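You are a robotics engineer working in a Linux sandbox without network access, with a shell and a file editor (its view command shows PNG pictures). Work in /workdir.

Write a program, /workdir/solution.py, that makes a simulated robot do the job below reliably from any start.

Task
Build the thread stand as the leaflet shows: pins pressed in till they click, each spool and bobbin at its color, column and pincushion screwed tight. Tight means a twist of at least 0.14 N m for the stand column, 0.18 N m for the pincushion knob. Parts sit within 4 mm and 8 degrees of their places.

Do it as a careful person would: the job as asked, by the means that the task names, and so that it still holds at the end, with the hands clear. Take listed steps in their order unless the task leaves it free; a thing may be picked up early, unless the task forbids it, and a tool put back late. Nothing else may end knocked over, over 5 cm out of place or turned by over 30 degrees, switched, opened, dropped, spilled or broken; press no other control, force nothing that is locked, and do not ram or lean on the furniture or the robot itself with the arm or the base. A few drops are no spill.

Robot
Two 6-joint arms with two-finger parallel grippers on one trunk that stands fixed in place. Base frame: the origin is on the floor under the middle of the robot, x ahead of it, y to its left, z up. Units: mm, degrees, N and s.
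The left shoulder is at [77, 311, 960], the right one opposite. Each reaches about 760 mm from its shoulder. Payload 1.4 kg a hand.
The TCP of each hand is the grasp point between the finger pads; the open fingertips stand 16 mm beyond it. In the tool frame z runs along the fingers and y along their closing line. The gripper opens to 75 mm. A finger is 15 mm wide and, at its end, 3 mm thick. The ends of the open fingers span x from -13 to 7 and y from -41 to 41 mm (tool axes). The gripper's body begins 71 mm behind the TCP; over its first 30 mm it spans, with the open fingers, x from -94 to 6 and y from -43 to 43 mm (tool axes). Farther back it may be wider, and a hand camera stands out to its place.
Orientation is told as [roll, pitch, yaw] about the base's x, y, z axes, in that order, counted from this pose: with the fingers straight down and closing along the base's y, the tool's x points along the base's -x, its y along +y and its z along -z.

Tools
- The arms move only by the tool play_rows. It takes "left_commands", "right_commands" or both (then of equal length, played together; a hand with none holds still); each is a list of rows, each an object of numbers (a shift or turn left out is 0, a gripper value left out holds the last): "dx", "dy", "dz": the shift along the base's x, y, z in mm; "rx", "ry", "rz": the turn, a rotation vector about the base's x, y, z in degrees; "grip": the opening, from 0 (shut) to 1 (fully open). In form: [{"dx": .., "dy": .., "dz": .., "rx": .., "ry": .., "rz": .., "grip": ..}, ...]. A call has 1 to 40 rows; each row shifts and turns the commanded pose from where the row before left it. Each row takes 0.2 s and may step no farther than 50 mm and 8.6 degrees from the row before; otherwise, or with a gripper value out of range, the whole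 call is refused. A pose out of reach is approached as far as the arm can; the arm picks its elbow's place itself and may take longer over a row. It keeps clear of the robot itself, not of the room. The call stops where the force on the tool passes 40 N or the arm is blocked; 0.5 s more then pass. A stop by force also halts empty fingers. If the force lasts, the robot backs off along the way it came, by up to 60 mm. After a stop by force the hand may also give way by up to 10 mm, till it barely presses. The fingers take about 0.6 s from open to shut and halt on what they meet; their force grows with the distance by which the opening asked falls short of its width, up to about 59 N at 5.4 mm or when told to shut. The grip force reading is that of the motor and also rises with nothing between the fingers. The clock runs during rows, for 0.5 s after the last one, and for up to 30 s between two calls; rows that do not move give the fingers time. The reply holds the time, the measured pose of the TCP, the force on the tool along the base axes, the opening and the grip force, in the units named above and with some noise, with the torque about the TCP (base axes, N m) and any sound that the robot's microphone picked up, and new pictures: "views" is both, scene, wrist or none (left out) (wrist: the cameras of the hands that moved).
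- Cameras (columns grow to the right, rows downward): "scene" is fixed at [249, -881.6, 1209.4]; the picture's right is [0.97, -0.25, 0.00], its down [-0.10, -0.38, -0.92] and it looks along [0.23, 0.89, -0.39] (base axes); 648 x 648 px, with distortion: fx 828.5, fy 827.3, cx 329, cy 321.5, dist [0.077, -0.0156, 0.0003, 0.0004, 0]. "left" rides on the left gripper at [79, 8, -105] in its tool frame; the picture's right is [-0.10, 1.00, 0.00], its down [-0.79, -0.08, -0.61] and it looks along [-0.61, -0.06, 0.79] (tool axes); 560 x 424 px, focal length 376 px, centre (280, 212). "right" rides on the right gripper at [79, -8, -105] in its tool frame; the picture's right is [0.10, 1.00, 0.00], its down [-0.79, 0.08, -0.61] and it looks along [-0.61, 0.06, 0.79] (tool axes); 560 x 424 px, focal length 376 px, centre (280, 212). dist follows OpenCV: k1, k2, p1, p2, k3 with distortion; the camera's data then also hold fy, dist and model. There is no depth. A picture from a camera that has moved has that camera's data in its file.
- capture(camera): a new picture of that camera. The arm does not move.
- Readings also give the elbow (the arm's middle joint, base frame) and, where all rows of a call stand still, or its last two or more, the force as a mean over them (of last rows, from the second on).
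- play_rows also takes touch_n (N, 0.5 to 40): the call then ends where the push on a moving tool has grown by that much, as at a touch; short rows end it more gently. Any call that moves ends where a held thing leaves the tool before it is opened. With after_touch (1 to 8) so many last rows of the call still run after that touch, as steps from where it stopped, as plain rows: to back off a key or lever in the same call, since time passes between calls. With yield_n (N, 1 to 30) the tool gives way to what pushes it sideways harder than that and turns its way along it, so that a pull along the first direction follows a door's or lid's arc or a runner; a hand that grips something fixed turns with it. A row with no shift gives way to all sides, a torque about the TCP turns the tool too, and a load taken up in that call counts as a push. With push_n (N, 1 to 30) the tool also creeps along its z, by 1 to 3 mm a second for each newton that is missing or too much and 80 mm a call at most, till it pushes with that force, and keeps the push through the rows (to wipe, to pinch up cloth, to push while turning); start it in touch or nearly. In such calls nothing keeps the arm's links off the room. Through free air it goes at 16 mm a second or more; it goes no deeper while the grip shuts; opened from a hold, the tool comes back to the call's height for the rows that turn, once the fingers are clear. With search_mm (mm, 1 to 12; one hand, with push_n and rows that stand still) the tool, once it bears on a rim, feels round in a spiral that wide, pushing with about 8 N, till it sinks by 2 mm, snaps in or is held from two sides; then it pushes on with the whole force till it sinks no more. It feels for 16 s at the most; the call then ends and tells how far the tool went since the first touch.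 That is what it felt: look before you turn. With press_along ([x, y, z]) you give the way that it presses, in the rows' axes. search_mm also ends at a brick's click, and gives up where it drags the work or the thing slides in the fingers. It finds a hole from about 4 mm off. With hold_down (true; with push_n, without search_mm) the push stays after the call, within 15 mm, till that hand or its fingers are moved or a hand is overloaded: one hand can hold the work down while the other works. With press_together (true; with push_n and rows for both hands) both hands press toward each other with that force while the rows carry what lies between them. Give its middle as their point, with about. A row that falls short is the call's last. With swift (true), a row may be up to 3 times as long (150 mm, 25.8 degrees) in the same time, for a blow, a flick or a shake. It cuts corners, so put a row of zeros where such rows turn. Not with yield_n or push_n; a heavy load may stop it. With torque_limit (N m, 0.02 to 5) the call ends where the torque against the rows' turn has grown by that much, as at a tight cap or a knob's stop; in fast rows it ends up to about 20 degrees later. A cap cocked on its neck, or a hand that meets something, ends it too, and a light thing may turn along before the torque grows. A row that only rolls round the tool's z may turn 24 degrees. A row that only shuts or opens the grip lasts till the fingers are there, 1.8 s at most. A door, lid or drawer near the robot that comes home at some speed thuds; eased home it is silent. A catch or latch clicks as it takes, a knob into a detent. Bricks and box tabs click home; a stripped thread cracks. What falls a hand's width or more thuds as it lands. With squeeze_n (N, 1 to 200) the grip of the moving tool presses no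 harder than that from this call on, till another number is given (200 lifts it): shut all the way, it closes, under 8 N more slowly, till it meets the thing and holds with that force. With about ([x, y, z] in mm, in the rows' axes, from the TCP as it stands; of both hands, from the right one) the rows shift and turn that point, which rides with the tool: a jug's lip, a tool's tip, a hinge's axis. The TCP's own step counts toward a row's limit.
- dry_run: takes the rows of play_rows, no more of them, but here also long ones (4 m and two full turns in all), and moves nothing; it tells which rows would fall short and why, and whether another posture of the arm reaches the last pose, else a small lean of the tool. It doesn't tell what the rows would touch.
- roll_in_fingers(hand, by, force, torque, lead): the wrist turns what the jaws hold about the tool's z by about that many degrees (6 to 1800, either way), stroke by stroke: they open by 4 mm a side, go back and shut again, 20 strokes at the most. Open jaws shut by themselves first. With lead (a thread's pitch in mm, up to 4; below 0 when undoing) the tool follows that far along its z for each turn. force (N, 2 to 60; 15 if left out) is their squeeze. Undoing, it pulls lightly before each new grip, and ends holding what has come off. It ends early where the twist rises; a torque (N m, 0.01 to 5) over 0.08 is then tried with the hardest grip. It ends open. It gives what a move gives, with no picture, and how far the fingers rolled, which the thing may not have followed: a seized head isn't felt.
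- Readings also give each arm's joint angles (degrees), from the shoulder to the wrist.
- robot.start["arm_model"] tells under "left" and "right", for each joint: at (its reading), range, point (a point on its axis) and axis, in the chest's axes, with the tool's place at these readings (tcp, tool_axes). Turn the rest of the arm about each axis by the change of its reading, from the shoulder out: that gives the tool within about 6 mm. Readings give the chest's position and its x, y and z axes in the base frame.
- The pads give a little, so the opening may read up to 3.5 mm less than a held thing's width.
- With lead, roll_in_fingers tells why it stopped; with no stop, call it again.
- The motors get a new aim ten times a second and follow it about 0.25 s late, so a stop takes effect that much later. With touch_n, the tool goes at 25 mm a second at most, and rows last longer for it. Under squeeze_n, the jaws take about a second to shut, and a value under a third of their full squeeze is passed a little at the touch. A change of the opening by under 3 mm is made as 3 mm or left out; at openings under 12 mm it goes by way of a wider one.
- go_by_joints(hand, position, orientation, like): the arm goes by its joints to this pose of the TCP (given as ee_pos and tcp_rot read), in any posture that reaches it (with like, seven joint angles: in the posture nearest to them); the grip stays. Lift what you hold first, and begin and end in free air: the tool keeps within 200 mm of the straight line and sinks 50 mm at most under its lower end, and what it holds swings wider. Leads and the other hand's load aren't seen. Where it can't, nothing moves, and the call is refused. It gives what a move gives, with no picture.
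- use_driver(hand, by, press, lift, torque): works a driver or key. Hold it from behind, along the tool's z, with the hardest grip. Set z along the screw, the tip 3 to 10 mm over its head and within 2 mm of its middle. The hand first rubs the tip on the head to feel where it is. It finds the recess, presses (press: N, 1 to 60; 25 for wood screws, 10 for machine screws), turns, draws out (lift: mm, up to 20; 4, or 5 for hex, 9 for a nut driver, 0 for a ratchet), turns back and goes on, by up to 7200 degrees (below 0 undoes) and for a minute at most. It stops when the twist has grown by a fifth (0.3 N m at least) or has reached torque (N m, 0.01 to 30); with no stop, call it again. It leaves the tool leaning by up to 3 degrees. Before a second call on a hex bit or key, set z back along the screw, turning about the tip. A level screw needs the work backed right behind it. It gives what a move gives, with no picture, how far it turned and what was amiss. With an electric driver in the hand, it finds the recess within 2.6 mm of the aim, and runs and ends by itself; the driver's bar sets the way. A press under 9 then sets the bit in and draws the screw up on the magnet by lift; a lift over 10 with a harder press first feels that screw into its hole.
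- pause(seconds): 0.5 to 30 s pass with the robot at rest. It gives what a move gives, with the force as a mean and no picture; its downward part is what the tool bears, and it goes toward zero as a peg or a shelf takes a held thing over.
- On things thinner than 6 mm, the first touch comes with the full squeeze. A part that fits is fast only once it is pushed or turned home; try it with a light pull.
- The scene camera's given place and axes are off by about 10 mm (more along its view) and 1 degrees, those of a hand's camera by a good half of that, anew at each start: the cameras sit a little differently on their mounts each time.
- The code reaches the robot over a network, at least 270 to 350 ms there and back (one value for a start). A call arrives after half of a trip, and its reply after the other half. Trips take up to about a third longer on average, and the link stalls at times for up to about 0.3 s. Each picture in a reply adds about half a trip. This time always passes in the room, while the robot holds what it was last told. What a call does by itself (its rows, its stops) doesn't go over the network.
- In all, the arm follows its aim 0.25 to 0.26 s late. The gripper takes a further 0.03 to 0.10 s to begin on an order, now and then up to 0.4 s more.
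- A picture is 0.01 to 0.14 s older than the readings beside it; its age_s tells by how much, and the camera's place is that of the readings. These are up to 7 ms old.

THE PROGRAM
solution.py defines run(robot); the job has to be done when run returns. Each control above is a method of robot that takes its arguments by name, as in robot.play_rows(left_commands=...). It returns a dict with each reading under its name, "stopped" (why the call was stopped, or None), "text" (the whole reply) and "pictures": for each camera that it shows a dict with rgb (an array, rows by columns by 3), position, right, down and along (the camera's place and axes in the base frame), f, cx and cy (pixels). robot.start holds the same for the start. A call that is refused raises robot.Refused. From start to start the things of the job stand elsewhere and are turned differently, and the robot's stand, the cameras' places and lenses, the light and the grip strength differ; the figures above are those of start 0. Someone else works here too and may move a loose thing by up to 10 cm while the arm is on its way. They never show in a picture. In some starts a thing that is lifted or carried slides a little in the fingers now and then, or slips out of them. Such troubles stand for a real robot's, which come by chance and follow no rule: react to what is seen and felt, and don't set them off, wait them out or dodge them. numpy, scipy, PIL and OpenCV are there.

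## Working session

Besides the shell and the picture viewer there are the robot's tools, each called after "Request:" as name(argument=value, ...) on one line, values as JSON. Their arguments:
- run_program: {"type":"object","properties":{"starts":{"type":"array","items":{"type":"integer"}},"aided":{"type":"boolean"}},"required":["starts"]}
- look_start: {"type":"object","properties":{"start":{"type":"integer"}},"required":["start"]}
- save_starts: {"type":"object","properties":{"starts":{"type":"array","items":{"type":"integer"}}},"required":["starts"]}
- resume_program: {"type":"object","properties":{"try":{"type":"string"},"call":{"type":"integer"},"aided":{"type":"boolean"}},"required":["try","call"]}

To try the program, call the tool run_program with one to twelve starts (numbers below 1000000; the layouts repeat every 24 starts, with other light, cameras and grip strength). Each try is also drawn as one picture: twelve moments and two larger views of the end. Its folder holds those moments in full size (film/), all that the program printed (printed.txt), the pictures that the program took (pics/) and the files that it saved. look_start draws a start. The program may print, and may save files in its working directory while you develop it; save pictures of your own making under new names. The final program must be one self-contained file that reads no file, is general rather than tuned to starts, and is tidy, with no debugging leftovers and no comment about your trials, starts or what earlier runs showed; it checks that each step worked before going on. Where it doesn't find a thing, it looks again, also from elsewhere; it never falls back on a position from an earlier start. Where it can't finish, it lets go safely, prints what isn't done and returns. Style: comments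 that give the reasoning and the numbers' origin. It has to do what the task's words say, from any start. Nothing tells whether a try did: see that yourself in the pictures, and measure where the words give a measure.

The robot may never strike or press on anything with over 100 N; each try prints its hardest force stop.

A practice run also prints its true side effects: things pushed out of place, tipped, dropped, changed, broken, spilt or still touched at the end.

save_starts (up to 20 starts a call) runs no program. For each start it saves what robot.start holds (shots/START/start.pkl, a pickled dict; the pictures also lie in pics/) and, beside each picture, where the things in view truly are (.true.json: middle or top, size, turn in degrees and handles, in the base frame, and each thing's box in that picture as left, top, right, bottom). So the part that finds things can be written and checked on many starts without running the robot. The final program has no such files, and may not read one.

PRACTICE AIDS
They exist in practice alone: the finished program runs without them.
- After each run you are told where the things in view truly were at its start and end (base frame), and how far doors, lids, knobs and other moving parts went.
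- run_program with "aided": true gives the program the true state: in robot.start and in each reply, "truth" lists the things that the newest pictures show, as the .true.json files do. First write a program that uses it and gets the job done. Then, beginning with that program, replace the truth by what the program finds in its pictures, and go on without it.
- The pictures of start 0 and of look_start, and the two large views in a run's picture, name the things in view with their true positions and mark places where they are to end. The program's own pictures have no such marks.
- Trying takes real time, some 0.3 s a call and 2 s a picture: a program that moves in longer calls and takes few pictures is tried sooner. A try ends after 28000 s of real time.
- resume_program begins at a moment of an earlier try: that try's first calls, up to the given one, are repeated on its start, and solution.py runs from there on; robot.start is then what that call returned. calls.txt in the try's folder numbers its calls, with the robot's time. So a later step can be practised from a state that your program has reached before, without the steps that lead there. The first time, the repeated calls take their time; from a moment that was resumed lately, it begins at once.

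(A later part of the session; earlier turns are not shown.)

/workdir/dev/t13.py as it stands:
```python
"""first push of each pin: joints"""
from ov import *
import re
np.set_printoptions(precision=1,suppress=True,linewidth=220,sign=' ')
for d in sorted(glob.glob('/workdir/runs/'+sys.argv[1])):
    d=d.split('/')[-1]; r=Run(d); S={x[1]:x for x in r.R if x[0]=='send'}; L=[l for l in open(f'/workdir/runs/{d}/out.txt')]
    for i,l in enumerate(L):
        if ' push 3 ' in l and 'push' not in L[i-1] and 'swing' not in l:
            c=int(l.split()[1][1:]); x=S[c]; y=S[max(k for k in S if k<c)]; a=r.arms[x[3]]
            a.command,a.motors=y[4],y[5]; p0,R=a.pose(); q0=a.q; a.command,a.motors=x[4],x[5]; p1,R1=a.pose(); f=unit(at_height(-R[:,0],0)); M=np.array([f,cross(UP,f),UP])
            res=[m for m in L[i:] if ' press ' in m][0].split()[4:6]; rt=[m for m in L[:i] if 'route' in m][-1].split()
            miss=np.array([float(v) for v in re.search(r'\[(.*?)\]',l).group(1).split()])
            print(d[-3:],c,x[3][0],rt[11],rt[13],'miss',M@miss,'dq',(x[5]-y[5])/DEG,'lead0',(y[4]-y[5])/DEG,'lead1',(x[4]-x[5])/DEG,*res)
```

```bash
cd /workdir/dev && python t13.py '03[36]*' | cut -c1-200; python d7.py 'range(19,24)'
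```

```text
t26 213 l lean36 az-25 miss [ 7.1  0.3  3.5] dq [ 0.3  1.6 -1.1  0.  -0.6 -0.1] lead0 [ 0.3  0.8 -0.   2.8  0.3 -0.5] lead1 [ 0.7  1.9 -0.6  4.3 -0.6 -0.4] False 2
t26 228 l lean36 az-25 miss [-3.2  0.9  3.2] dq [-0.1 -1.5  2.  -1.8  0.5 -0.7] lead0 [-0.1  2.2 -0.2  0.8  0.2  0.6] lead1 [-0.4 -0.4  0.7 -1.9  0.5 -1.1] True 5
t26 288 r lean30 az84 miss [ 1.  -0.5  4.6] dq [ 0.5 -1.5  3.8 -3.7 -0.2 -1. ] lead0 [-0.5  2.3  0.5  0.6 -0.6 -0.4] lead1 [ 0.2  0.1  2.2 -1.3 -1.2 -1.3] True 5
t26 337 r lean24 az35 miss [ 0.  -1.1  2.6] dq [-0.3  0.2  1.4 -2.1  0.5 -0.3] lead0 [-0.   1.8  0.3  0.4 -0.4 -0.7] lead1 [-0.6  2.3  2.3 -1.3  0.9 -0.4] True 4
t26 375 r lean18 az46 miss [ 0.2  0.5  4.1] dq [ 0.6 -0.7  2.9 -3.2 -0.   0. ] lead0 [-0.3  2.5  0.4  0.  -0.6  0.1] lead1 [ 0.2  2.1  2.5 -1.9 -0.6  0.1] True 5
t26 461 r lean18 az63 miss [-0.3 -0.7 -1. ] dq [-0.4 -0.1  2.5 -3.3 -0.5  1.9] lead0 [ 0.   1.8  0.4  0.8  0.  -0.4] lead1 [-0.6  1.8  1.6 -0.8 -1.   0.8] True 2
t28 250 r lean18 az73 miss [-2.8  0.8  7.5] dq [ 1.   0.2 -0.1 -0.  -1.  -0.5] lead0 [-0.2  2.  -0.2  0.7 -0.4  0.2] lead1 [ 0.7  3.4  1.2 -1.5 -0.7 -0.8] False 6
t28 268 r lean18 az73 miss [-1.3  4.5  9.2] dq [ 0.2 -0.6  1.2 -1.2 -0.1 -0.4] lead0 [ 0.2  2.5 -0.4 -0.4 -0.5  0.2] lead1 [ 0.4  3.2  1.9 -2.7 -1.2 -1.1] False 6
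t28 637 r lean54 az102 miss [ 4.6  0.   2.3] dq [ 0.1  0.3  1.4 -3.1  0.7  1.2] lead0 [ 0.3  1.7  0.3 -0.3  0.2  0. ] lead1 [ 0.7  1.4  2.9 -0.8 -3.9  0.4] False 9
t28 666 l lean54 az102 miss [-1.5 -2.3  3.5] dq [ 0.7 -2.4  4.1 -4.7  0.5  5.1] lead0 [-0.5  2.4  1.4 -0.6  0.3 -0.6] lead1 [ 0.4 -1.   2.5 -1.6  2.   1.4] True 6
t28 712 r lean24 az0 miss [-0.8  0.2  0.2] dq [-0.1  0.   2.  -2.5  0.5  0.1] lead0 [-0.1  1.5  0.2  0.3  0.1  0.5] lead1 [-0.4  1.9  2.3 -1.1  0.9  0.4] True 4
t28 749 r lean18 az14 miss [-0.9  0.1  1.8] dq [ 0.1  0.1  1.5 -2.1 -0.1  0.1] lead0 [ 0.3  1.6 -0.2  0.7  0.5  0.1] lead1 [ 0.3  1.8  2.3 -1.4  0.6  0. ] True 4
t28 790 r lean18 az61 miss [-0.3  0.3  1.7] dq [-0.1  0.2  1.3 -1.8 -0.2  1.7] lead0 [-0.2  1.2  0.3 -0.1 -0.4 -0.7] lead1 [-0.5  1.6  3.2 -2.  -0.9  0.4] True 3
t28 832 r lean18 az34 miss [ 0.7 -2.3  8.9] dq [ 0.4 -0.   0.2 -0.5  0.3 -0.1] lead0 [-0.3  2.6  0.4 -0.4 -0.3 -0.3] lead1 [ 0.5  3.1  2.4 -2.2  1.2 -0.2] False 6
t28 856 r lean18 az34 miss [ 2.1 -0.6  3.7] dq [ 0.5  0.3 -0.  -0.2 -0.4 -0. ] lead0 [-0.2  2.2  0.5  0.4 -0.  -0.4] lead1 [ 0.5  2.5  1.8 -0.9 -0.9 -0.4] False 9
t28 880 r lean18 az34 miss [-2.2  0.9 -1.7] dq [-0.6 -3.5  4.7 -4.6 -0.1  0.8] lead0 [ 0.4  1.  -0.4 -0.2 -0.5  0.2] lead1 [-0.3 -1.5  1.2 -1.3 -0.3  0.5] False 3
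t28 893 r lean18 az34 miss [-1.4  1.6 -2.2] dq [ 0.  -2.9  3.8 -3.7 -0.1  1. ] lead0 [ 0.2  0.9  0.  -0.3 -0.4 -0.6] lead1 [ 0.2 -1.8  1.5 -1.5 -0.3  0.4] False 3
t36 243 l lean42 az-31 miss [ 5.3 -0.1  3.5] dq [ 0.7  0.7  1.4 -3.3 -1.9  1.1] lead0 [ 0.3  0.9  0.   0.3 -0.2  0.1] lead1 [ 0.4  2.1  1.3  1.2 -0.1  1.1] False 9
t36 265 l lean42 az-31 miss [-3.9  0.2  1.5] dq [ 0.1 -0.7  1.5 -1.9  0.1  2.4] lead0 [-0.1  2.6 -0.6  1.2 -0.3 -0.4] lead1 [-0.1  2.3  1.1 -1.3 -2.3  0.6] True 4
t36 335 r lean36 az30 miss [ 0.6  1.5  3.6] dq [ 0.8 -1.5  4.1 -3.9 -1.  -2.2] lead0 [ 0.2  2.2  0.4 -0.6  0.1 -0.6] lead1 [ 0.4 -0.3  2.9 -1.4 -1.1 -0.9] True 4
t36 380 r lean36 az68 miss [-0.4 -2.3  9.4] dq [-0.9 -2.5  5.5 -4.7  2.1 -2.1] lead0 [ 0.4  2.9  0.9 -1.  -0.6  0.4] lead1 [-0.   0.6  1.8 -1.1  0.2 -1.1] True 6
t36 429 r lean24 az33 miss [ 0.8  0.1  2. ] dq [ 0.4 -0.4  2.3 -2.4  0.5 -1.2] lead0 [-0.2  1.6  0.5 -0.1 -0.9  0.2] lead1 [ 0.6  2.2  2.2 -1.1  0.6 -0.6] True 5
t36 469 r lean24 az50 miss [ 0.4  0.2  2.6] dq [-0.6 -0.4  2.  -2.2  0.6  0. ] lead0 [ 0.4  1.3  0.5  0.1  0.2  0.4] lead1 [-0.2  1.9  3.  -1.8  0.5  0.4] True 6
t39 292 r lean24 az22 miss [ 0.9 -0.   4. ] dq [ 0.6 -0.1  1.  -1.  -0.6 -1. ] lead0 [-0.1  2.7 -0.8  0.9  0.1  0.4] lead1 [ 0.4  3.3  1.6 -0.6 -0.7 -0.7] True 4
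t39 335 r lean30 az64 miss [ 0.2 -0.4  2.8] dq [ 0.4 -0.2  1.9 -2.3 -0.2  0.1] lead0 [-0.3  3.4 -0.  -0.  -0.6  0.1] lead1 [ 0.6  2.5  2.1 -1.2 -1.6 -0. ] True 3
t39 386 r lean24 az15 miss [ 1.6 -0.   4. ] dq [-0.  -2.9  6.9 -7.2  0.2  0.1] lead0 [-0.4  3.6 -0.7  0.1 -0.4 -0.2] lead1 [-0.4 -0.3  1.  -0.1  0.8 -0.3] True 5
t39 416 r lean24 az31 miss [ 0.2  0.6  0.2] dq [-0.3  0.1  2.1 -2.9  0.1  0.1] lead0 [ 0.2  2.2 -1.3  1.1 -0.6  0.4] lead1 [-0.6  2.6  1.2 -0.4  1.   0.3] True 2
t39 447 r lean24 az26 miss [ 1.1 -1.4  3.3] dq [-0.1  0.3  0.4 -0.7 -0.4  1.1] lead0 [ 0.1  2.1 -1.  -0.3 -0.3 -0.5] lead1 [ 0.1  3.2  1.  -0.4 -0.7  0.8] True 5
t57 209 r lean18 az-3 miss [-0.2 -0.1 -1.1] dq [ 0.1  0.2  2.3 -3.1 -0.6  1.8] lead0 [-0.5  2.2 -1.   0.8 -0.  -0.4] lead1 [-0.6  2.3  1.3 -0.7 -0.7  0.8] True 2
t57 254 r lean24 az36 miss [-0.1  0.2  2.7] dq [ 0.   0.2  1.2 -1.8  0.   0.1] lead0 [-0.3  2.7 -0.3  0.8 -0.5  0.5] lead1 [-0.3  2.8  2.  -1.2 -0.5  0.4] True 3
t57 291 r lean18 az55 miss [ 0.4 -0.3  2.2] dq [ 0.5  0.1  1.3 -1.8 -0.2  0.1] lead0 [-0.5  2.2 -0.6  0.5 -0.6  0.4] lead1 [ 0.4  2.9  1.3 -0.5 -1.1  0.3] True 3
t57 364 r lean18 az54 miss [-1.2 -0.7  6.4] dq [-0.3 -3.5  7.5 -6.9  0.   1. ] lead0 [-0.3  3.3 -0.9  0.5  0.1  0.2] lead1 [-0.6  0.2  0.7 -0.5  1.1  0.9] True 5
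t57 415 r lean18 az29 miss [ 0.6  0.6  3.2] dq [-0.1  0.2  0.8 -1.2  0.3  1. ] lead0 [-0.6  2.2 -0.6  0.   0.3 -0.5] lead1 [-0.6  3.1  1.  -0.7  0.9  1.1] True 5
105 245 r lean18 az57 miss [ 1.1  0.8 -0.3] dq [ 0.7 -0.2  2.5 -2.9 -0.7  0.1] lead0 [-0.2  2.4 -0.1 -0.1  0.2  0.3] lead1 [ 0.4  2.6  2.6 -1.3 -1.2  0.2] True 2
105 279 r lean18 az11 miss [-0.1  0.2 -0.4] dq [ 0.1 -0.1  2.8 -3.7 -0.1  0.1] lead0 [-0.5  1.6 -0.5  0.6 -0.2  0.6] lead1 [-0.6  1.8  2.4 -1.4 -0.1  0.4] True 2
105 315 r lean24 az39 miss [-0.3  0.3 -0.2] dq [ 0.2 -0.   2.5 -3.2 -0.2  0.1] lead0 [ 0.1  2.  -0.   0.9 -0.3  0.7] lead1 [ 0.3  1.7  2.8 -1.4 -0.6  0.6] True 2
105 357 r lean18 az58 miss [-0.3 -0.3  0.6] dq [-0.5  0.1  2.  -2.7  0.3 -0.1] lead0 [ 0.4  2.4 -0.1  0.7  0.3 -0.6] lead1 [-0.5  2.1  2.3 -1.   0.7 -0.5] True 2
105 396 r lean18 az31 miss [-0.3  0.5  3.6] dq [ 0.6  0.   1.3 -1.8 -0.6  0.7] lead0 [-0.4  1.7  0.2  1.1 -0.2  0.6] lead1 [ 0.3  1.8  2.8 -2.1 -0.6  0.7] True 3
t68 233 l lean36 az-45 miss [ 2.1 -0.3  2.4] dq [-0.3  0.1  2.1 -3.4 -0.3  2. ] lead0 [-0.3  1.4  0.4 -0.1  0.5 -1.3] lead1 [-0.5  2.3  2.4 -0.6  1.5  1.2] True 3
t68 278 r lean36 az67 miss [ 6.6  0.1  9. ] dq [-0.7 -0.3  1.4 -2.7  1.9 -0.5] lead0 [ 0.1  2.7  0.6 -0.8 -0.5 -0.2] lead1 [-0.3  2.5  2.9 -0.5 -0.5 -1.5] False 2
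t68 310 r lean36 az67 miss [ 8.  -0.6  6.8] dq [-0.6  0.   1.3 -3.2 -0.1  1.2] lead0 [ 0.2  2.7  0.1 -1.   0.3 -0.5] lead1 [-0.6  2.6  2.4  0.2  0.4  0.6] False 2
t68 351 r lean36 az67 miss [10.2 -0.4  3.9] dq [-0.  -0.   2.7 -6.   0.2 -0.2] lead0 [-0.2  2.5 -0.5  0.8  0.2 -0.6] lead1 [-0.2  2.5  1.7  1.8  0.1 -0.4] False 2
t68 438 r lean36 az67 miss [ 1.2 -0.3  2.8] dq [-0.3 -0.   1.8 -2.4  0.1 -0.4] lead0 [ 0.1  1.8  0.4 -0.4 -0.3  0.6] lead1 [-0.6  2.2  3.6 -1.9 -0.4 -1.5] True 5
t68 496 r lean24 az54 miss [-1.1 -1.4  9.4] dq [ 0.6 -1.4  2.9 -2.9 -0.1 -1.1] lead0 [-0.2  3.   0.5  0.2  0.  -0.1] lead1 [ 0.5  3.4  2.3 -2.2  0.2 -0.8] False 6
t68 523 r lean24 az54 miss [ 0.4  0.5  4. ] dq [-0.3 -1.1  3.2 -3.1  0.4 -0.2] lead0 [ 0.1  2.2 -0.3 -0.3 -0.  -0.5] lead1 [-0.6  2.7  2.3 -1.4  1.2 -0.2] False 9
t68 544 l lean24 az54 miss [-3.4  2.1  0.4] dq [-0.3 -1.4  1.8 -2.1  0.   0.9] lead0 [ 0.   2.3  0.4 -0.2  0.8 -1.1] lead1 [-0.6 -0.9  1.3 -1.6  0.8  0.2] True 2
t68 577 r lean24 az31 miss [-0.4  0.1  2.1] dq [ 0.7 -0.7  3.1 -3.2 -0.7  0.2] lead0 [-0.4  2.  -0.3 -0.9 -0.5  0.2] lead1 [ 0.3  3.4  1.  -0.2 -0.4 -0. ] True 5
t71 235 r lean24 az20 miss [ 1.1  0.2  0.6] dq [ 0.  -0.5  2.9 -3.2 -0.2  0.8] lead0 [ 0.2  1.6 -0.1  0.1  0.4  0.5] lead1 [ 0.1  2.1  1.3 -0.5  0.6  1.2] True 4
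t71 281 r lean18 az90 miss [-0.4 -0.7  0.1] dq [ 0.6 -0.3  2.9 -3.7 -0.6 -0. ] lead0 [-0.3  1.9 -0.5  0.5 -0.1  0.1] lead1 [ 0.7  1.7  1.9 -1.5 -1.3  0.2] True 2
t71 325 r lean18 az31 miss [ 0.2 -0.3 -1.2] dq [ 0.7 -0.2  2.7 -3.3 -0.6 -0.5] lead0 [-0.6  2.1 -0.1  0.3 -0.2 -0. ] lead1 [ 0.4  2.3  1.4 -0.6 -0.5 -1. ] True 2
t71 362 r lean18 az58 miss [ 0.8 -0.2  3.6] dq [ 0.6 -1.6  3.7 -4.3 -1.   1.2] lead0 [-0.3  1.7 -1.   1.3  0.2 -0.5] lead1 [ 0.4 -0.2  0.9 -0.7 -0.7  0.6] True 5
t71 406 r lean18 az41 miss [-0.4 -0.2  3.9] dq [-0.1 -0.   1.3 -1.7 -0.1  1. ] lead0 [-0.3  2.1 -0.7  0.3 -0.3  0.2] lead1 [-0.4  2.9  1.2 -1.1 -0.2  0.8] True 4
t76 204 r lean18 az73 miss [ 0.3  1.   3. ] dq [-0.7  0.1  1.4 -2.1  0.4  1.6] lead0 [ 0.3  1.6 -0.   0.3  0.3 -0. ] lead1 [-0.5  2.1  2.1 -1.6  0.6  0.4] True 3
t76 244 r lean24 az45 miss [ 1.   0.7 -1.1] dq [ 0.6 -0.1  2.9 -4.2 -0.6  1.1] lead0 [-0.2  1.4  0.1 -0.1  0.1 -0.3] lead1 [ 0.4  1.5  1.7 -0.3 -0.8  0.6] True 2
t76 279 r lean18 az59 miss [-0.6  0.7  3.1] dq [ 0.   0.1  1.3 -1.8  0.1 -0. ] lead0 [-0.4  2.1 -0.3  0.2 -0.2  0.2] lead1 [-0.5  2.5  1.9 -1.4 -0.3  0.2] True 3
t76 316 r lean18 az59 miss [-0.1  0.4  1.8] dq [-0.  -0.1  2.1 -2.8  0.2  0. ] lead0 [-0.4  2.  -1.1  0.5  0.4 -0.5] lead1 [-0.4  2.5  1.8 -1.3  0.2 -0.6] True 3
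t76 364 r lean18 az40 miss [ 0.4  0.6 -0.3] dq [-0.1 -0.1  2.1 -2.6  0.1  1.3] lead0 [-0.4  3.  -1.1  1.1  0.3 -0.3] lead1 [-0.3  2.7  1.3 -0.5  0.3  0.8] True 2
t80 201 r lean24 az84 miss [-0.1  1.  -0.7] dq [ 0.5 -0.3  3.3 -3.4  0.3 -2.5] lead0 [-0.4  1.4 -0.4  0.1  0.2  0.2] lead1 [ 0.4  1.9  2.1 -1.  -0.1 -1.6] True 2
t80 235 r lean24 az17 miss [-0.2 -0.3  0. ] dq [-0.4 -0.1  2.5 -3.1  0.4 -0. ] lead0 [ 0.2  2.  -0.5  0.3 -0.6  0.5] lead1 [-0.5  1.7  2.8 -1.7  1.   0.6] True 2
t80 272 r lean18 az86 miss [ 0.6  1.   0.7] dq [ 0.4 -0.4  2.9 -3.4  0.4 -2.3] lead0 [-0.4  2.  -0.4  0.5  0.2  0.6] lead1 [ 0.5  1.6  2.3 -1.5 -0.2 -1.5] True 2
t80 307 r lean18 az38 miss [-0.5 -0.4 -0.2] dq [ 0.3 -0.1  2.5 -3.3 -0.7  0.1] lead0 [ 0.   2.1  0.3  0.9  0.3  0.7] lead1 [ 0.3  2.   1.8 -1.1 -1.   0.6] True 2
t80 342 r lean18 az54 miss [-0.2 -0.4  0.6] dq [-0.6 -0.1  2.4 -3.2  1.3 -2.2] lead0 [ 0.1  1.2  0.2  0.  -0.2  0.1] lead1 [-0.3  2.   1.3 -0.7  0.5 -0.9] True 4
t88 247 r lean24 az59 miss [ 0.6 -0.7  6.1] dq [-0.1 -1.9  4.6 -4.1  0.6 -1.1] lead0 [-0.3  1.8  0.1 -0.3 -0.5  0.6] lead1 [-0.6  0.2  1.6 -1.   1.  -1.2] True 5
t88 291 r lean30 az5 miss [ 1.   0.2  4. ] dq [ 0.4  0.1  1.1 -1.4  0.1  0.5] lead0 [-0.6  2.2 -0.2  0.4 -0.4 -0.8] lead1 [ 0.3  2.3  2.4 -1.6  1.3  1.3] True 3
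t88 328 r lean24 az66 miss [ 2.6 -0.8  3.2] dq [-0.6 -0.1  1.8 -2.5  1.  -0.6] lead0 [ 0.   2.4 -0.5  0.5 -0.   0.5] lead1 [-0.5  2.5  2.  -0.5  0.5 -1.2] True 3
t88 373 r lean18 az19 miss [ 1.2  0.5 -0.2] dq [ 0.1  0.   2.  -2.9  0.   0. ] lead0 [-0.5  2.1 -0.3  1.  -0.4 -0.4] lead1 [-0.6  2.   1.9 -0.8 -0.4 -0.4] True 2
t88 421 r lean18 az56 miss [ 0.4 -0.7 -0.1] dq [-0.4 -0.   2.3 -3.  -0.1  1.1] lead0 [ 0.   2.1  0.1 -0.1 -0.3 -0.7] lead1 [-0.7  1.4  2.8 -1.7 -0.2  1. ] True 2
19 9s [467  69] [361  57] r467 R24:0.0+0.2 R24:0.0+0.1 R18:0.0+0.0 R18:0.0+0.0 R18:0.0+0.0
20 10s [493 111] [403  96] r524 L36:0.5+0.5 R36:0.0+1.0 R24:0.0+0.0 R24:0.0+0.0 R18:0.0+0.0
21 9s [498  -9] [367   0] r429 R18:0.0+0.0 R18:0.0+0.0 R18:0.0+0.0 R18:0.0+0.0 R18:0.0+0.0
22 7s [523 118] [463 108] r573 L42:0.3+1.7 R42:0.0+4.1 R36:0.0+0.7 R36:0.0+0.5 R24:0.0+0.1
23 9s [510  48] [358  30] r445 R24:0.0+0.1 R18:0.0+0.0 R24:0.0+0.0 R18:0.0+0.0 R18:0.0+0.0
```

```bash
cd /workdir/runs/036_start68 && awk '/ c238 /,/ c409 /' out.txt | cut -c1-170 | head -120
```

```text
 644 c238 p70   base [422.8 105.6 762.9] d [0.6 0.1 1.4] yaw-0.2 s0.77 e137
 644 c238 p70 height pin s0.84 t2 -1.1
 644 c238 p70 checked pin -1.1 looks 0
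 644 c238 p70 ===== pin
 658 c241 p72 inspect pin [ 523.8 -104.   799.3] -> pin [ 524.7 -104.   800. ] t0 s0.73 e117 cpu1
 658 c241 p72 route right lean36 d0 az11 c0.0 -> right lean36 d0 az67 c0.6 [477.1  87.  798. ] t0 SEAT cpu2
 666 c243 p73   refit 1 d [-0.5  0.8 -0.6] s0.92 e57
 666 c243 p73   refit 3 d [-0.2  0.9 -0.7] s0.80 e177
 668 c244 p74   refit 1 d [ 0.2 -0.6 -0.3] s0.74 e60
 668 c244 p74   refit 4 d [ 0.6 -0.5 -0.4] s0.77 e235
 671 c246 p74   settle 0.9 in 1
 673 c247 p74   close 3.5 56.1
 675 c248 p75   held d [0.5 0.2 0.1] turn [-0.1  0.   0.1] s0.93 e45  w 3.5
 679 c249 p76   base [422.8 103.3 762.6] d [ 0.  -2.3  1.1] yaw+0.1 s0.70 e119
 679 c249 p76   held d [0.6 0.1 0.1] turn [-0.1  0.   0. ] s0.92 e44  w 3.5
 679 c249 p76   base [422.8 103.3 762.6] d [ 0.  -0.   1.1] yaw+0.0 s0.70 e120
 682 c250 p76   settle 1.2 in 0
 694 c257 p76   sink 16.0: [  2.9   1.2 -12.4] in 7 F [-6.9 -5.1  4.6]
 695 c258 p77   held d [0.7 0.2 0.2] turn [-0.1  0.   0.1] s0.93 e46  w 3.8
 695 c258 p77   base [422.2 102.9 761.5] d [-0.6 -0.4 -0. ] yaw-0.1 s0.70 e128
 695 c258 p77   depth 2.2 bel 769.6 true 772.0 t1
 695 c258 p77   held d [-0.  0. -0.] turn [ 0.  0. -0.] s0.94 e45  w 3.8
 695 c258 p77   base [422.2 102.9 761.5] d [-0.  0. -0.] yaw-0.0 s0.70 e127
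 695 c258 p77   bears pin 2.2
 709 c268 p77   settle 0.3 in 8
 710 c269 p78   held d [-0. -0. -0.] turn [ 0. -0. -0.] s0.96 e46  w 3.8
 710 c269 p78   base [422.5 102.9 762.9] d [ 0.3 -0.   1.4] yaw-0.0 s0.74 e135
 723 c276 p78   sink 9.1: [-1.3 -0.3 -8. ] in 7 F [-5.5 -4.3  5.6]
 724 c277 p79   held d [ 0.8 -0.   0.2] turn [-0.1  0.   0.1] s0.93 e45  w 3.8
 724 c277 p79   base [421.8 102.8 761.6] d [-0.7 -0.1  0.1] yaw+0.1 s0.75 e138
 724 c277 p79   depth 2.2 bel 769.7 true 770.0 t1
 726 c278 p79     push 3 [2.7 6.  9. ] [ 1.8  0.2 -0.2] F [ 1.5  0.9 12. ]
 727 c279 p79     push 3 [3.4 6.9 9.9] [ 2.   0.  -0.1] F [-3.1 -1.6  3. ]
 727 c279 p79 press False 2 F [-3.1 -1.6  3. ]
 727 c279 p79   lowered False 1.7 bel 770.3 true 770.0 t6
 728 c280 p80   held d [4.3 0.3 3.3] turn [-0.8  0.   0.6] s0.93 e50 SLID w 3.8
 728 c280 p80   base [421.9 103.  762.6] d [0.  0.2 1.1] yaw+0.2 s0.75 e129
 728 c280 p80 ! bearing_aim the pin does not come down where it should
 728 c280 p80 ! insert the pin does not come down where it should
 728 c280 p80 ! advance the pin does not come down where it should
Trouble: the pin does not come down where it should
 730 c281 p81 ===== pin
 735 c282 p82   base [423.  103.2 762.2] d [1.1 0.2 0.7] yaw+0.1 s0.79 e121
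 735 c282 p82   held d [-0.7 -0.  -0.2] turn [ 0.3 -0.  -0.2] s0.95 e49  w 3.8
 735 c282 p82   base [423.  103.2 762.2] d [-0.  -0.   0.7] yaw-0.0 s0.79 e121
 740 c285 p82   settle 1.2 in 2
 752 c292 p82   sink 18.1: [ -3.3  -0.7 -17.4] in 7 F [-3.4 -4.   6.3]
 753 c293 p83   held d [-0.6 -0.3 -0.1] turn [ 0.4 -0.  -0.3] s0.93 e50  w 3.8
 753 c293 p83   base [422.8 102.6 761.4] d [-0.2 -0.5 -0.1] yaw-0.1 s0.76 e136
 753 c293 p83   depth 5.4 bel 766.8 true 772.0 t9
 753 c293 p83   held d [-0.1 -0.  -0. ] turn [-0.1  0.   0.1] s0.82 e41  w 3.8
 753 c293 p83   base [422.8 102.6 761.4] d [ 0.   0.  -0.1] yaw+0.0 s0.75 e136
 753 c293 p83   bears pin 5.4
 761 c298 p83   settle 0.7 in 3
 762 c299 p84   held d [-0.1 -0.  -0. ] turn [-0.  0.  0.] s0.86 e43  w 3.8
 762 c299 p84   base [423.1 103.  761.5] d [ 0.3  0.3 -0. ] yaw-0.2 s0.75 e124
 766 c302 p84   settle 0.7 in 3
 767 c303 p85   held d [-0.1 -0.  -0. ] turn [ 0.  0. -0.] s0.86 e43  w 3.8
 767 c303 p85   base [423.  102.9 761.4] d [-0.1 -0.1 -0.1] yaw+0.0 s0.74 e122
 776 c308 p85   sink 10.9: [-0.6 -0.1 -8.3] in 5 F [-3.4 -4.6  5.3]
 777 c309 p86   held d [ 1.2 -0.   0.3] turn [-0.  0.  0.] s0.80 e42  w 3.8
 777 c309 p86   base [422.5 102.7 761.7] d [-0.6 -0.3  0.2] yaw+0.2 s0.75 e126
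 777 c309 p86   depth 2.7 bel 769.9 true 770.0 t9
 779 c310 p86     push 3 [5.  6.3 6.8] [ 1.1 -0.9 -0.1] F [-0.3  0.5  8.1]
 780 c311 p86     push 3 [5.1 6.9 7.9] [ 1.3 -1.  -0.3] F [-0.3 -0.4  3.7]
 780 c311 p86 press False 2 F [-0.3 -0.4  3.7]
 780 c311 p86   lowered False 3.7 bel 768.9 true 770.0 t15
 781 c312 p87   held d [4.3 0.4 4.2] turn [-0.4  0.   0.3] s0.88 e50 SLID w 3.8
 781 c312 p87   base [422.5 102.9 762.7] d [0.  0.3 1.2] yaw+0.1 s0.74 e114
 781 c312 p87 ! bearing_aim the pin does not come down where it should
 781 c312 p87 ! insert the pin does not come down where it should
 781 c312 p87 ! advance the pin does not come down where it should
Trouble: the pin does not come down where it should
 784 c313 p88 ===== pin
 786 c314 p89   base [423.8 103.7 762.9] d [1.3 0.8 1.4] yaw-0.0 s0.79 e122
 786 c314 p89   held d [-1.   0.1 -0.2] turn [-0. -0.  0.] s0.93 e52  w 3.8
 786 c314 p89   base [423.8 103.7 762.9] d [0.  0.  1.4] yaw-0.0 s0.79 e122
 789 c316 p89   settle 0.5 in 1
 792 c318 p89   sink 14.3: [ -2.1  -0.5 -14.8] in 2 F [-1.4 -3.2  0.4]
 794 c319 p90   held d [-1.   0.  -0.2] turn [-0.1 -0.   0.1] s0.91 e51  w 3.8
 794 c319 p90   base [422.3 103.6 762.5] d [-1.5 -0.1  1. ] yaw+0.1 s0.74 e127
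 794 c319 p90   depth 6.9 bel 766.4 true 772.0 t18
 794 c319 p90 ! bearing_aim the pin does not come down where it should
 794 c319 p90 ! insert the pin does not come down where it should
 794 c319 p90 ! advance the pin does not come down where it should
Trouble: the pin does not come down where it should
 796 c320 p91 ===== pin
 798 c321 p92   base [422.5 103.4 762.2] d [ 0.2 -0.2  0.7] yaw-0.2 s0.78 e112
 798 c321 p92   held d [-0.9  0.1 -0.2] turn [ 0. -0. -0.] s0.91 e52  w 3.8
 798 c321 p92   base [422.5 103.4 762.2] d [-0.  -0.   0.7] yaw-0.0 s0.78 e112
 800 c322 p92   settle 0.2 in 0
 807 c326 p92   sink 16.2: [ -1.   -1.  -16.9] in 4 F [-1.7 -3.7  1.7]
 808 c327 p93   held d [-1.   0.  -0.2] turn [-0.1 -0.   0.1] s0.90 e50  w 3.8
 808 c327 p93   base [422.9 103.3 762.3] d [ 0.3 -0.1  0.8] yaw+0.2 s0.76 e130
 808 c327 p93   depth 7.3 bel 765.8 true 772.0 t18
 808 c327 p93 ! bearing_aim the pin does not come down where it should
 808 c327 p93 ! insert the pin does not come down where it should
 808 c327 p93 ! advance the pin does not come down where it should
Trouble: the pin does not come down where it should
 810 c328 p94 ===== pin
 812 c329 p95   base [422.7 103.4 762.2] d [-0.1  0.2  0.7] yaw-0.2 s0.77 e109
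 812 c329 p95   held d [-0.9  0.1 -0.2] turn [-0. -0.  0.] s0.90 e52  w 3.8
 812 c329 p95   base [422.7 103.4 762.2] d [ 0.  -0.   0.7] yaw-0.0 s0.77 e109
 817 c332 p95   settle 1.0 in 2
 821 c334 p95   sink 21.0: [ -3.5  -3.8 -20.3] in 2 F [ 0.1 -1.1  0.4]
 822 c335 p96   held d [-1.1  0.  -0.2] turn [-0.1 -0.   0.1] s0.91 e51  w 3.8
 822 c335 p96   base [422.6 103.3 762.3] d [-0.1 -0.1  0.8] yaw+0.2 s0.76 e135
 822 c335 p96   depth 5.8 bel 767.3 true 773.0 t18
 822 c335 p96   held d [-0.1 -0.  -0. ] turn [-0.1  0.   0.1] s0.81 e42  w 3.8
 822 c335 p96   base [422.6 103.3 762.3] d [-0.  -0.   0.8] yaw-0.0 s0.76 e135
 822 c335 p96   bears pin 5.8
 834 c343 p96   settle 0.7 in 6
 835 c344 p97   held d [-0.  -0.1  0. ] turn [-0.2  0.   0.1] s0.81 e42  w 3.8
 835 c344 p97   base [423.  103.8 762.9] d [0.4 0.4 1.4] yaw-0.2 s0.74 e117
 843 c349 p97   sink 9.6: [-1.6 -2.1 -9. ] in 5 F [-2.4 -3.   3.1]
 844 c350 p98   held d [ 0.1 -0.   0. ] turn [-0.1  0.   0.1] s0.77 e40  w 3.8
 844 c350 p98   base [422.  103.4 761.9] d [-1.  -0.4  0.4] yaw+0.1 s0.74 e124
 844 c350 p98   depth 2.2 bel 770.5 true 771.0 t18
 846 c351 p98     push 3 [6.1 8.2 3.9] [ 1.8 -1.3  0.4] F [1.3 0.8 8.7]
 847 c352 p98     push 3 [6.8 8.7 5. ] [ 1.9 -1.4  0.3] F [-1.7 -0.4  2.6]
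```

```bash
cd /workdir/runs && for d in 036_start* 033_start*; do awk -v d=$d '/ depth /{dep=$5; bel=$7; tr=$9; tl=$10} / sink /{sk=$0} / push 3 /{ if(prev !~ /push/ && $0 !~ /swing/){ split(sk,a,"sink"); printf "%s %s dep %s true %s %s |%s | ", substr(d,10), $2, dep, tr, tl, substr(a[2],1,34); f=1 } } f&&/ push /{ s=$0; sub(/.*push /,"",s); sub(/\] \[.*/,"]",s); gsub(/ +/," ",s); n=split(s,b," "); printf "%s:%s ", b[1], b[n]=="]"?b[n-1]:b[n] } / press /{ if(f) print $5; f=0 } {prev=$0}' $d/out.txt; done | cut -c1-170 | head -60
```

```text
105 c245 dep 3.1 true 768.0 t1 | 10.3: [ -1.1  -0.5 -10.6] in 4 F  | 3:-0.3] 3:0.9] True
105 c279 dep 2.4 true 769.0 t2 | 9.3: [-1.4 -0.9 -9.1] in 3 F [-1. | 3:-0.4] 3:0.6] True
105 c315 dep 2.4 true 769.0 t1 | 8.6: [-0.6 -1.1 -8. ] in 4 F [-2. | 3:-0.2] 3:1. True
105 c357 dep 2.3 true   | 10.0: [ -1.4  -0.3 -10.3] in 4 F  | 3:0.6] 3:1.7] True
105 c396 dep 3.0 true   | 10.0: [-0.5 -0.2 -9.4] in 4 F [-2 | 3:3.6] 6:-0.5] 6:0.8] True
68 c233 dep 3.0 true 768.0 t3 | 10.6: [ -2.2   1.  -10.8] in 2 F  | 3:2.4] 6:-0.5] 6:0.4] True
68 c278 dep 2.2 true 770.0 t1 | 9.1: [-1.3 -0.3 -8. ] in 7 F [-5. | 3:9. 3:9.9] False
68 c310 dep 2.7 true 770.0 t9 | 10.9: [-0.6 -0.1 -8.3] in 5 F [-3 | 3:6.8] 3:7.9] False
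68 c351 dep 2.2 true 771.0 t18 | 9.6: [-1.6 -2.1 -9. ] in 5 F [-2. | 3:3.9] 3:5. False
68 c438 dep 2.3 true 769.0 t1 | 6.8: [-1.6 -0.1 -6.5] in 3 F [-2. | 3:2.8] 6:1.8] 9:1.1] 12:-3.4] 12:-0.3] True
68 c496 dep 1.9 true   | 12.0: [ -0.7  -3.4 -11.4] in 8 F  | 3:9.4] 6:8.5] 9:7.8] 12:6.9] 15:6.1] 15:9.5] False
68 c523 dep 3.5 true   | 10.0: [ -1.2  -0.7 -11.3] in 6 F  | 3:4. 6:2.9] 9:1.4] 12:0.8] 15:-0.5] 18:-2. 21:-6.5] 24:-9.8] 24:-0.8] False
68 c544 dep 3.5 true   | 22.6: [ -3.9   3.4 -14.3] in 5 F  | 3:0.4] 3:0.5] True
68 c577 dep 2.9 true   | 8.6: [-0.8 -0.5 -8.2] in 3 F [-2. | 3:2.1] 6:0.8] 9:-0.4] 12:-4.9] 12:-2.8] True
71 c235 dep 4.0 true 770.0 t1 | 9.6: [ -1.2  -0.9 -11.5] in 6 F [ | 3:0.6] 6:0.2] 9:-4.3] 9:-3. True
71 c281 dep 2.7 true 769.0 t1 | 11.1: [ -1.5  -2.1 -10.5] in 5 F  | 3:0.1] 3:0.4] True
71 c325 dep 3.2 true 769.0 t1 | 10.3: [-1.6 -0.1 -9.6] in 5 F [-0 | 3:-1.2] 3:-0.8] True
71 c362 dep 3.7 true   | 11.5: [ -1.8  -1.2 -11.9] in 4 F  | 3:3.6] 6:2.6] 9:0.1] 12:-2.3] 12:-1.3] True
71 c406 dep 2.8 true   | 9.7: [-1.9 -0.5 -9. ] in 4 F [-2. | 3:3.9] 6:3.2] 9:-1.2] 9:-0.1] True
76 c204 dep 3.1 true 769.0 t1 | 9.1: [-0.7 -0.3 -9. ] in 4 F [-0. | 3:3. 6:-2. 6:-0.6] True
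76 c244 dep 3.8 true 768.0 t2 | 10.8: [ -0.9  -0.7 -11.3] in 4 F  | 3:-1.1] 3:-0.3] True
76 c279 dep 2.6 true 769.0 t1 | 8.1: [-0.9 -0.8 -8.1] in 5 F [-1. | 3:3.1] 6:-1.2] 6:0.3] True
76 c316 dep 1.8 true 771.0 t1 | 9.0: [-1.  -1.9 -8.6] in 3 F [-0. | 3:1.8] 6:-1.6] 6:-0.3] True
76 c364 dep 4.1 true   | 9.9: [-1.  -0.7 -9.7] in 7 F [-2. | 3:-0.3] 3:0.6] True
80 c201 dep 1.7 true 770.0 t2 | 9.0: [-0.9 -2.6 -8.3] in 2 F [-1. | 3:-0.7] 3:0. True
80 c235 dep 2.6 true 769.0 t1 | 10.2: [-1.5 -0.5 -9.9] in 5 F [-3 | 3:0. 3:0.5] True
80 c272 dep 2.7 true 768.0 t1 | 10.7: [ -0.9  -2.2 -10.2] in 6 F  | 3:0.7] 3:1.1] True
80 c307 dep 2.9 true   | 9.0: [-1.3 -0.5 -8.5] in 4 F [-1. | 3:-0.2] 3:0.3] True
80 c342 dep 3.1 true   | 9.4: [-1.4 -0.1 -8.8] in 4 F [-1. | 3:0.6] 6:-0.4] 9:-2. 9:-1.2] True
88 c247 dep 2.7 true 768.0 t1 | 11.7: [ -1.2  -1.2 -11.6] in 4 F  | 3:6.1] 6:3.3] 9:2.1] 12:-2.9] 12:0.4] True
88 c291 dep 2.9 true 769.0 t1 | 8.7: [-1.2 -1.3 -8.5] in 5 F [-4. | 3:4. 6:-0.6] 6:0.9] True
88 c328 dep 2.9 true 769.0 t1 | 6.4: [-1.8  0.1 -6.7] in 5 F [-0. | 3:3.2] 6:-1.1] 6:0.4] True
88 c373 dep 3.7 true   | 10.5: [ -1.6  -1.3 -10.5] in 3 F  | 3:-0.2] 3:0.3] True
88 c421 dep 2.7 true   | 10.1: [-2.5 -1.3 -9.8] in 4 F [-1 | 3:-0.1] 3:0.5] True
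26 c213 dep 4.1 true 768.0 t1 | 11.4: [ -2.4   0.9 -12.1] in 3 F  | 3:3.5] 3:4.1] False
26 c228 dep 4.1 true 768.0 t1 | 17.0: [ -4.6   1.8 -12.7] in 5 F  | 3:3.2] 6:1.3] 9:0.7] 12:-2.5] 12:-1. True
26 c288 dep 3.0 true 769.0 t2 | 8.1: [-1.8 -0.5 -8.1] in 6 F [-0. | 3:4.6] 6:2.9] 9:1.6] 12:-3.6] 12:-0.2] True
26 c337 dep 1.8 true 771.0 t1 | 7.2: [-2.7 -0.8 -6.6] in 3 F [-1. | 3:2.6] 6:1.7] 9:-3.3] 9:-0.5] True
26 c375 dep 1.3 true 771.0 t2 | 7.8: [ 0.7 -1.6 -6.3] in 6 F [-3. | 3:4.1] 6:3. 9:1.6] 12:-2.9] 12:-0.3] True
26 c461 dep 3.2 true   | 10.2: [-1.2 -0.6 -9.7] in 6 F [-0 | 3:-1. 3:-0.2] True
28 c250 dep 3.0 true 772.0 t3 | 10.1: [-3.1 -2.6 -9.7] in 5 F [-1 | 3:7.5] 6:6.8] 9:6.3] 12:5.5] 15:4.9] 15:8.3] False
28 c268 dep 1.2 true 772.0 t7 | 9.5: [-5.  -2.3 -8.4] in 6 F [-2. | 3:9.2] 6:8.6] 9:7.8] 12:7.3] 15:6.6] 15:10.3] False
28 c637 dep 4.6 true 768.0 t178 | 12.5: [ -1.6  -0.6 -12.8] in 5 F  | 3:2.3] 6:1.4] 9:0.2] 12:-0.7] 15:-1.9] 18:-3.6] 21:-5.9] 24:-7. 24:3.2] False
28 c666 dep 4.6 true 768.0 t178 | 17.0: [ -1.3  -3.2 -11.9] in 5 F  | 3:3.5] 6:2.8] 9:2.3] 12:1.8] 15:-3.6] 15:-0.9] True
28 c712 dep 2.4 true 772.0 t3 | 7.3: [-1.6 -1.4 -7.1] in 4 F [-1. | 3:0.2] 6:-1. 9:-5.5] 9:-3. True
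28 c749 dep 2.7 true 770.0 t2 | 8.1: [-0.6 -0.3 -7.4] in 3 F [ 0. | 3:1.8] 6:1. 9:-3.4] 9:-1.1] True
28 c790 dep 2.8 true   | 8.7: [-0.9 -1.1 -8.2] in 1 F [-2. | 3:1.7] 6:-3.2] 6:-1.3] True
28 c832 dep 2.2 true   | 9.8: [-1.  -2.4 -8.8] in 6 F [-3. | 3:8.9] 6:8.1] 9:7. 12:6.2] 15:5.6] 15:9.2] False
28 c856 dep 5.6 true   | 10.1: [ -0.3  -0.1 -12.4] in 5 F  | 3:3.7] 6:3.1] 9:2. 12:1.1] 15:0.1] 18:-0.8] 21:-2.5] 24:-4.7] 24:2.6] False
28 c880 dep 5.6 true   | 17.0: [ -4.5  -3.4 -19.8] in 3 F  | 3:-1.7] 6:-14.6] 6:-15. False
28 c893 dep 5.6 true   | 17.0: [ -3.5  -4.1 -19.4] in 3 F  | 3:-2.2] 6:-14.5] 6:-14.1] False
36 c243 dep 3.3 true 769.0 t2 | 9.3: [-0.3  0.8 -9.7] in 2 F [-1. | 3:3.5] 6:2.8] 9:2.5] 12:1.7] 15:1. 18:-2.9] 21:-5.2] 24:-6.6] 24:3.2] False
36 c265 dep 3.3 true 769.0 t2 | 17.0: [ -4.4   4.  -10.8] in 4 F  | 3:1.5] 6:0.6] 9:-3.5] 9:-2. True
36 c335 dep 3.4 true 769.0 t3 | 12.0: [ -0.1  -2.2 -11.3] in 4 F  | 3:3.6] 6:2.5] 9:-2.8] 9:-0.3] True
36 c380 dep 2.3 true 771.0 t2 | 7.1: [-0.3  1.3 -5.4] in 6 F [-3. | 3:9.4] 6:7.6] 9:7. 12:6. 15:-5.8] 15:-2.3] True
36 c429 dep 3.5 true   | 10.6: [ -0.8  -0.5 -10.6] in 4 F  | 3:2. 6:1. 9:0.3] 12:-4.4] 12:-2. True
36 c469 dep 4.1 true   | 9.4: [-0.7  0.2 -9.6] in 4 F [-1. | 3:2.6] 6:1.9] 9:1. 12:0.2] 15:-4. 15:-1.8] True
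39 c292 dep 3.8 true 768.0 t1 | 8.5: [-0.3 -0.1 -9.9] in 5 F [-4. | 3:4. 6:2.2] 9:-2.3] 9:-0.3] True
39 c335 dep 2.3 true 770.0 t1 | 8.3: [-0.4 -0.5 -7.2] in 7 F [-2. | 3:2.8] 6:-1.3] 6:-0.1] True
39 c386 dep 2.1 true 771.0 t1 | 9.0: [-0.4 -0.8 -8.2] in 6 F [-3. | 3:4. 6:2.1] 9:0.9] 12:-3.8] 12:-1.7] True
```

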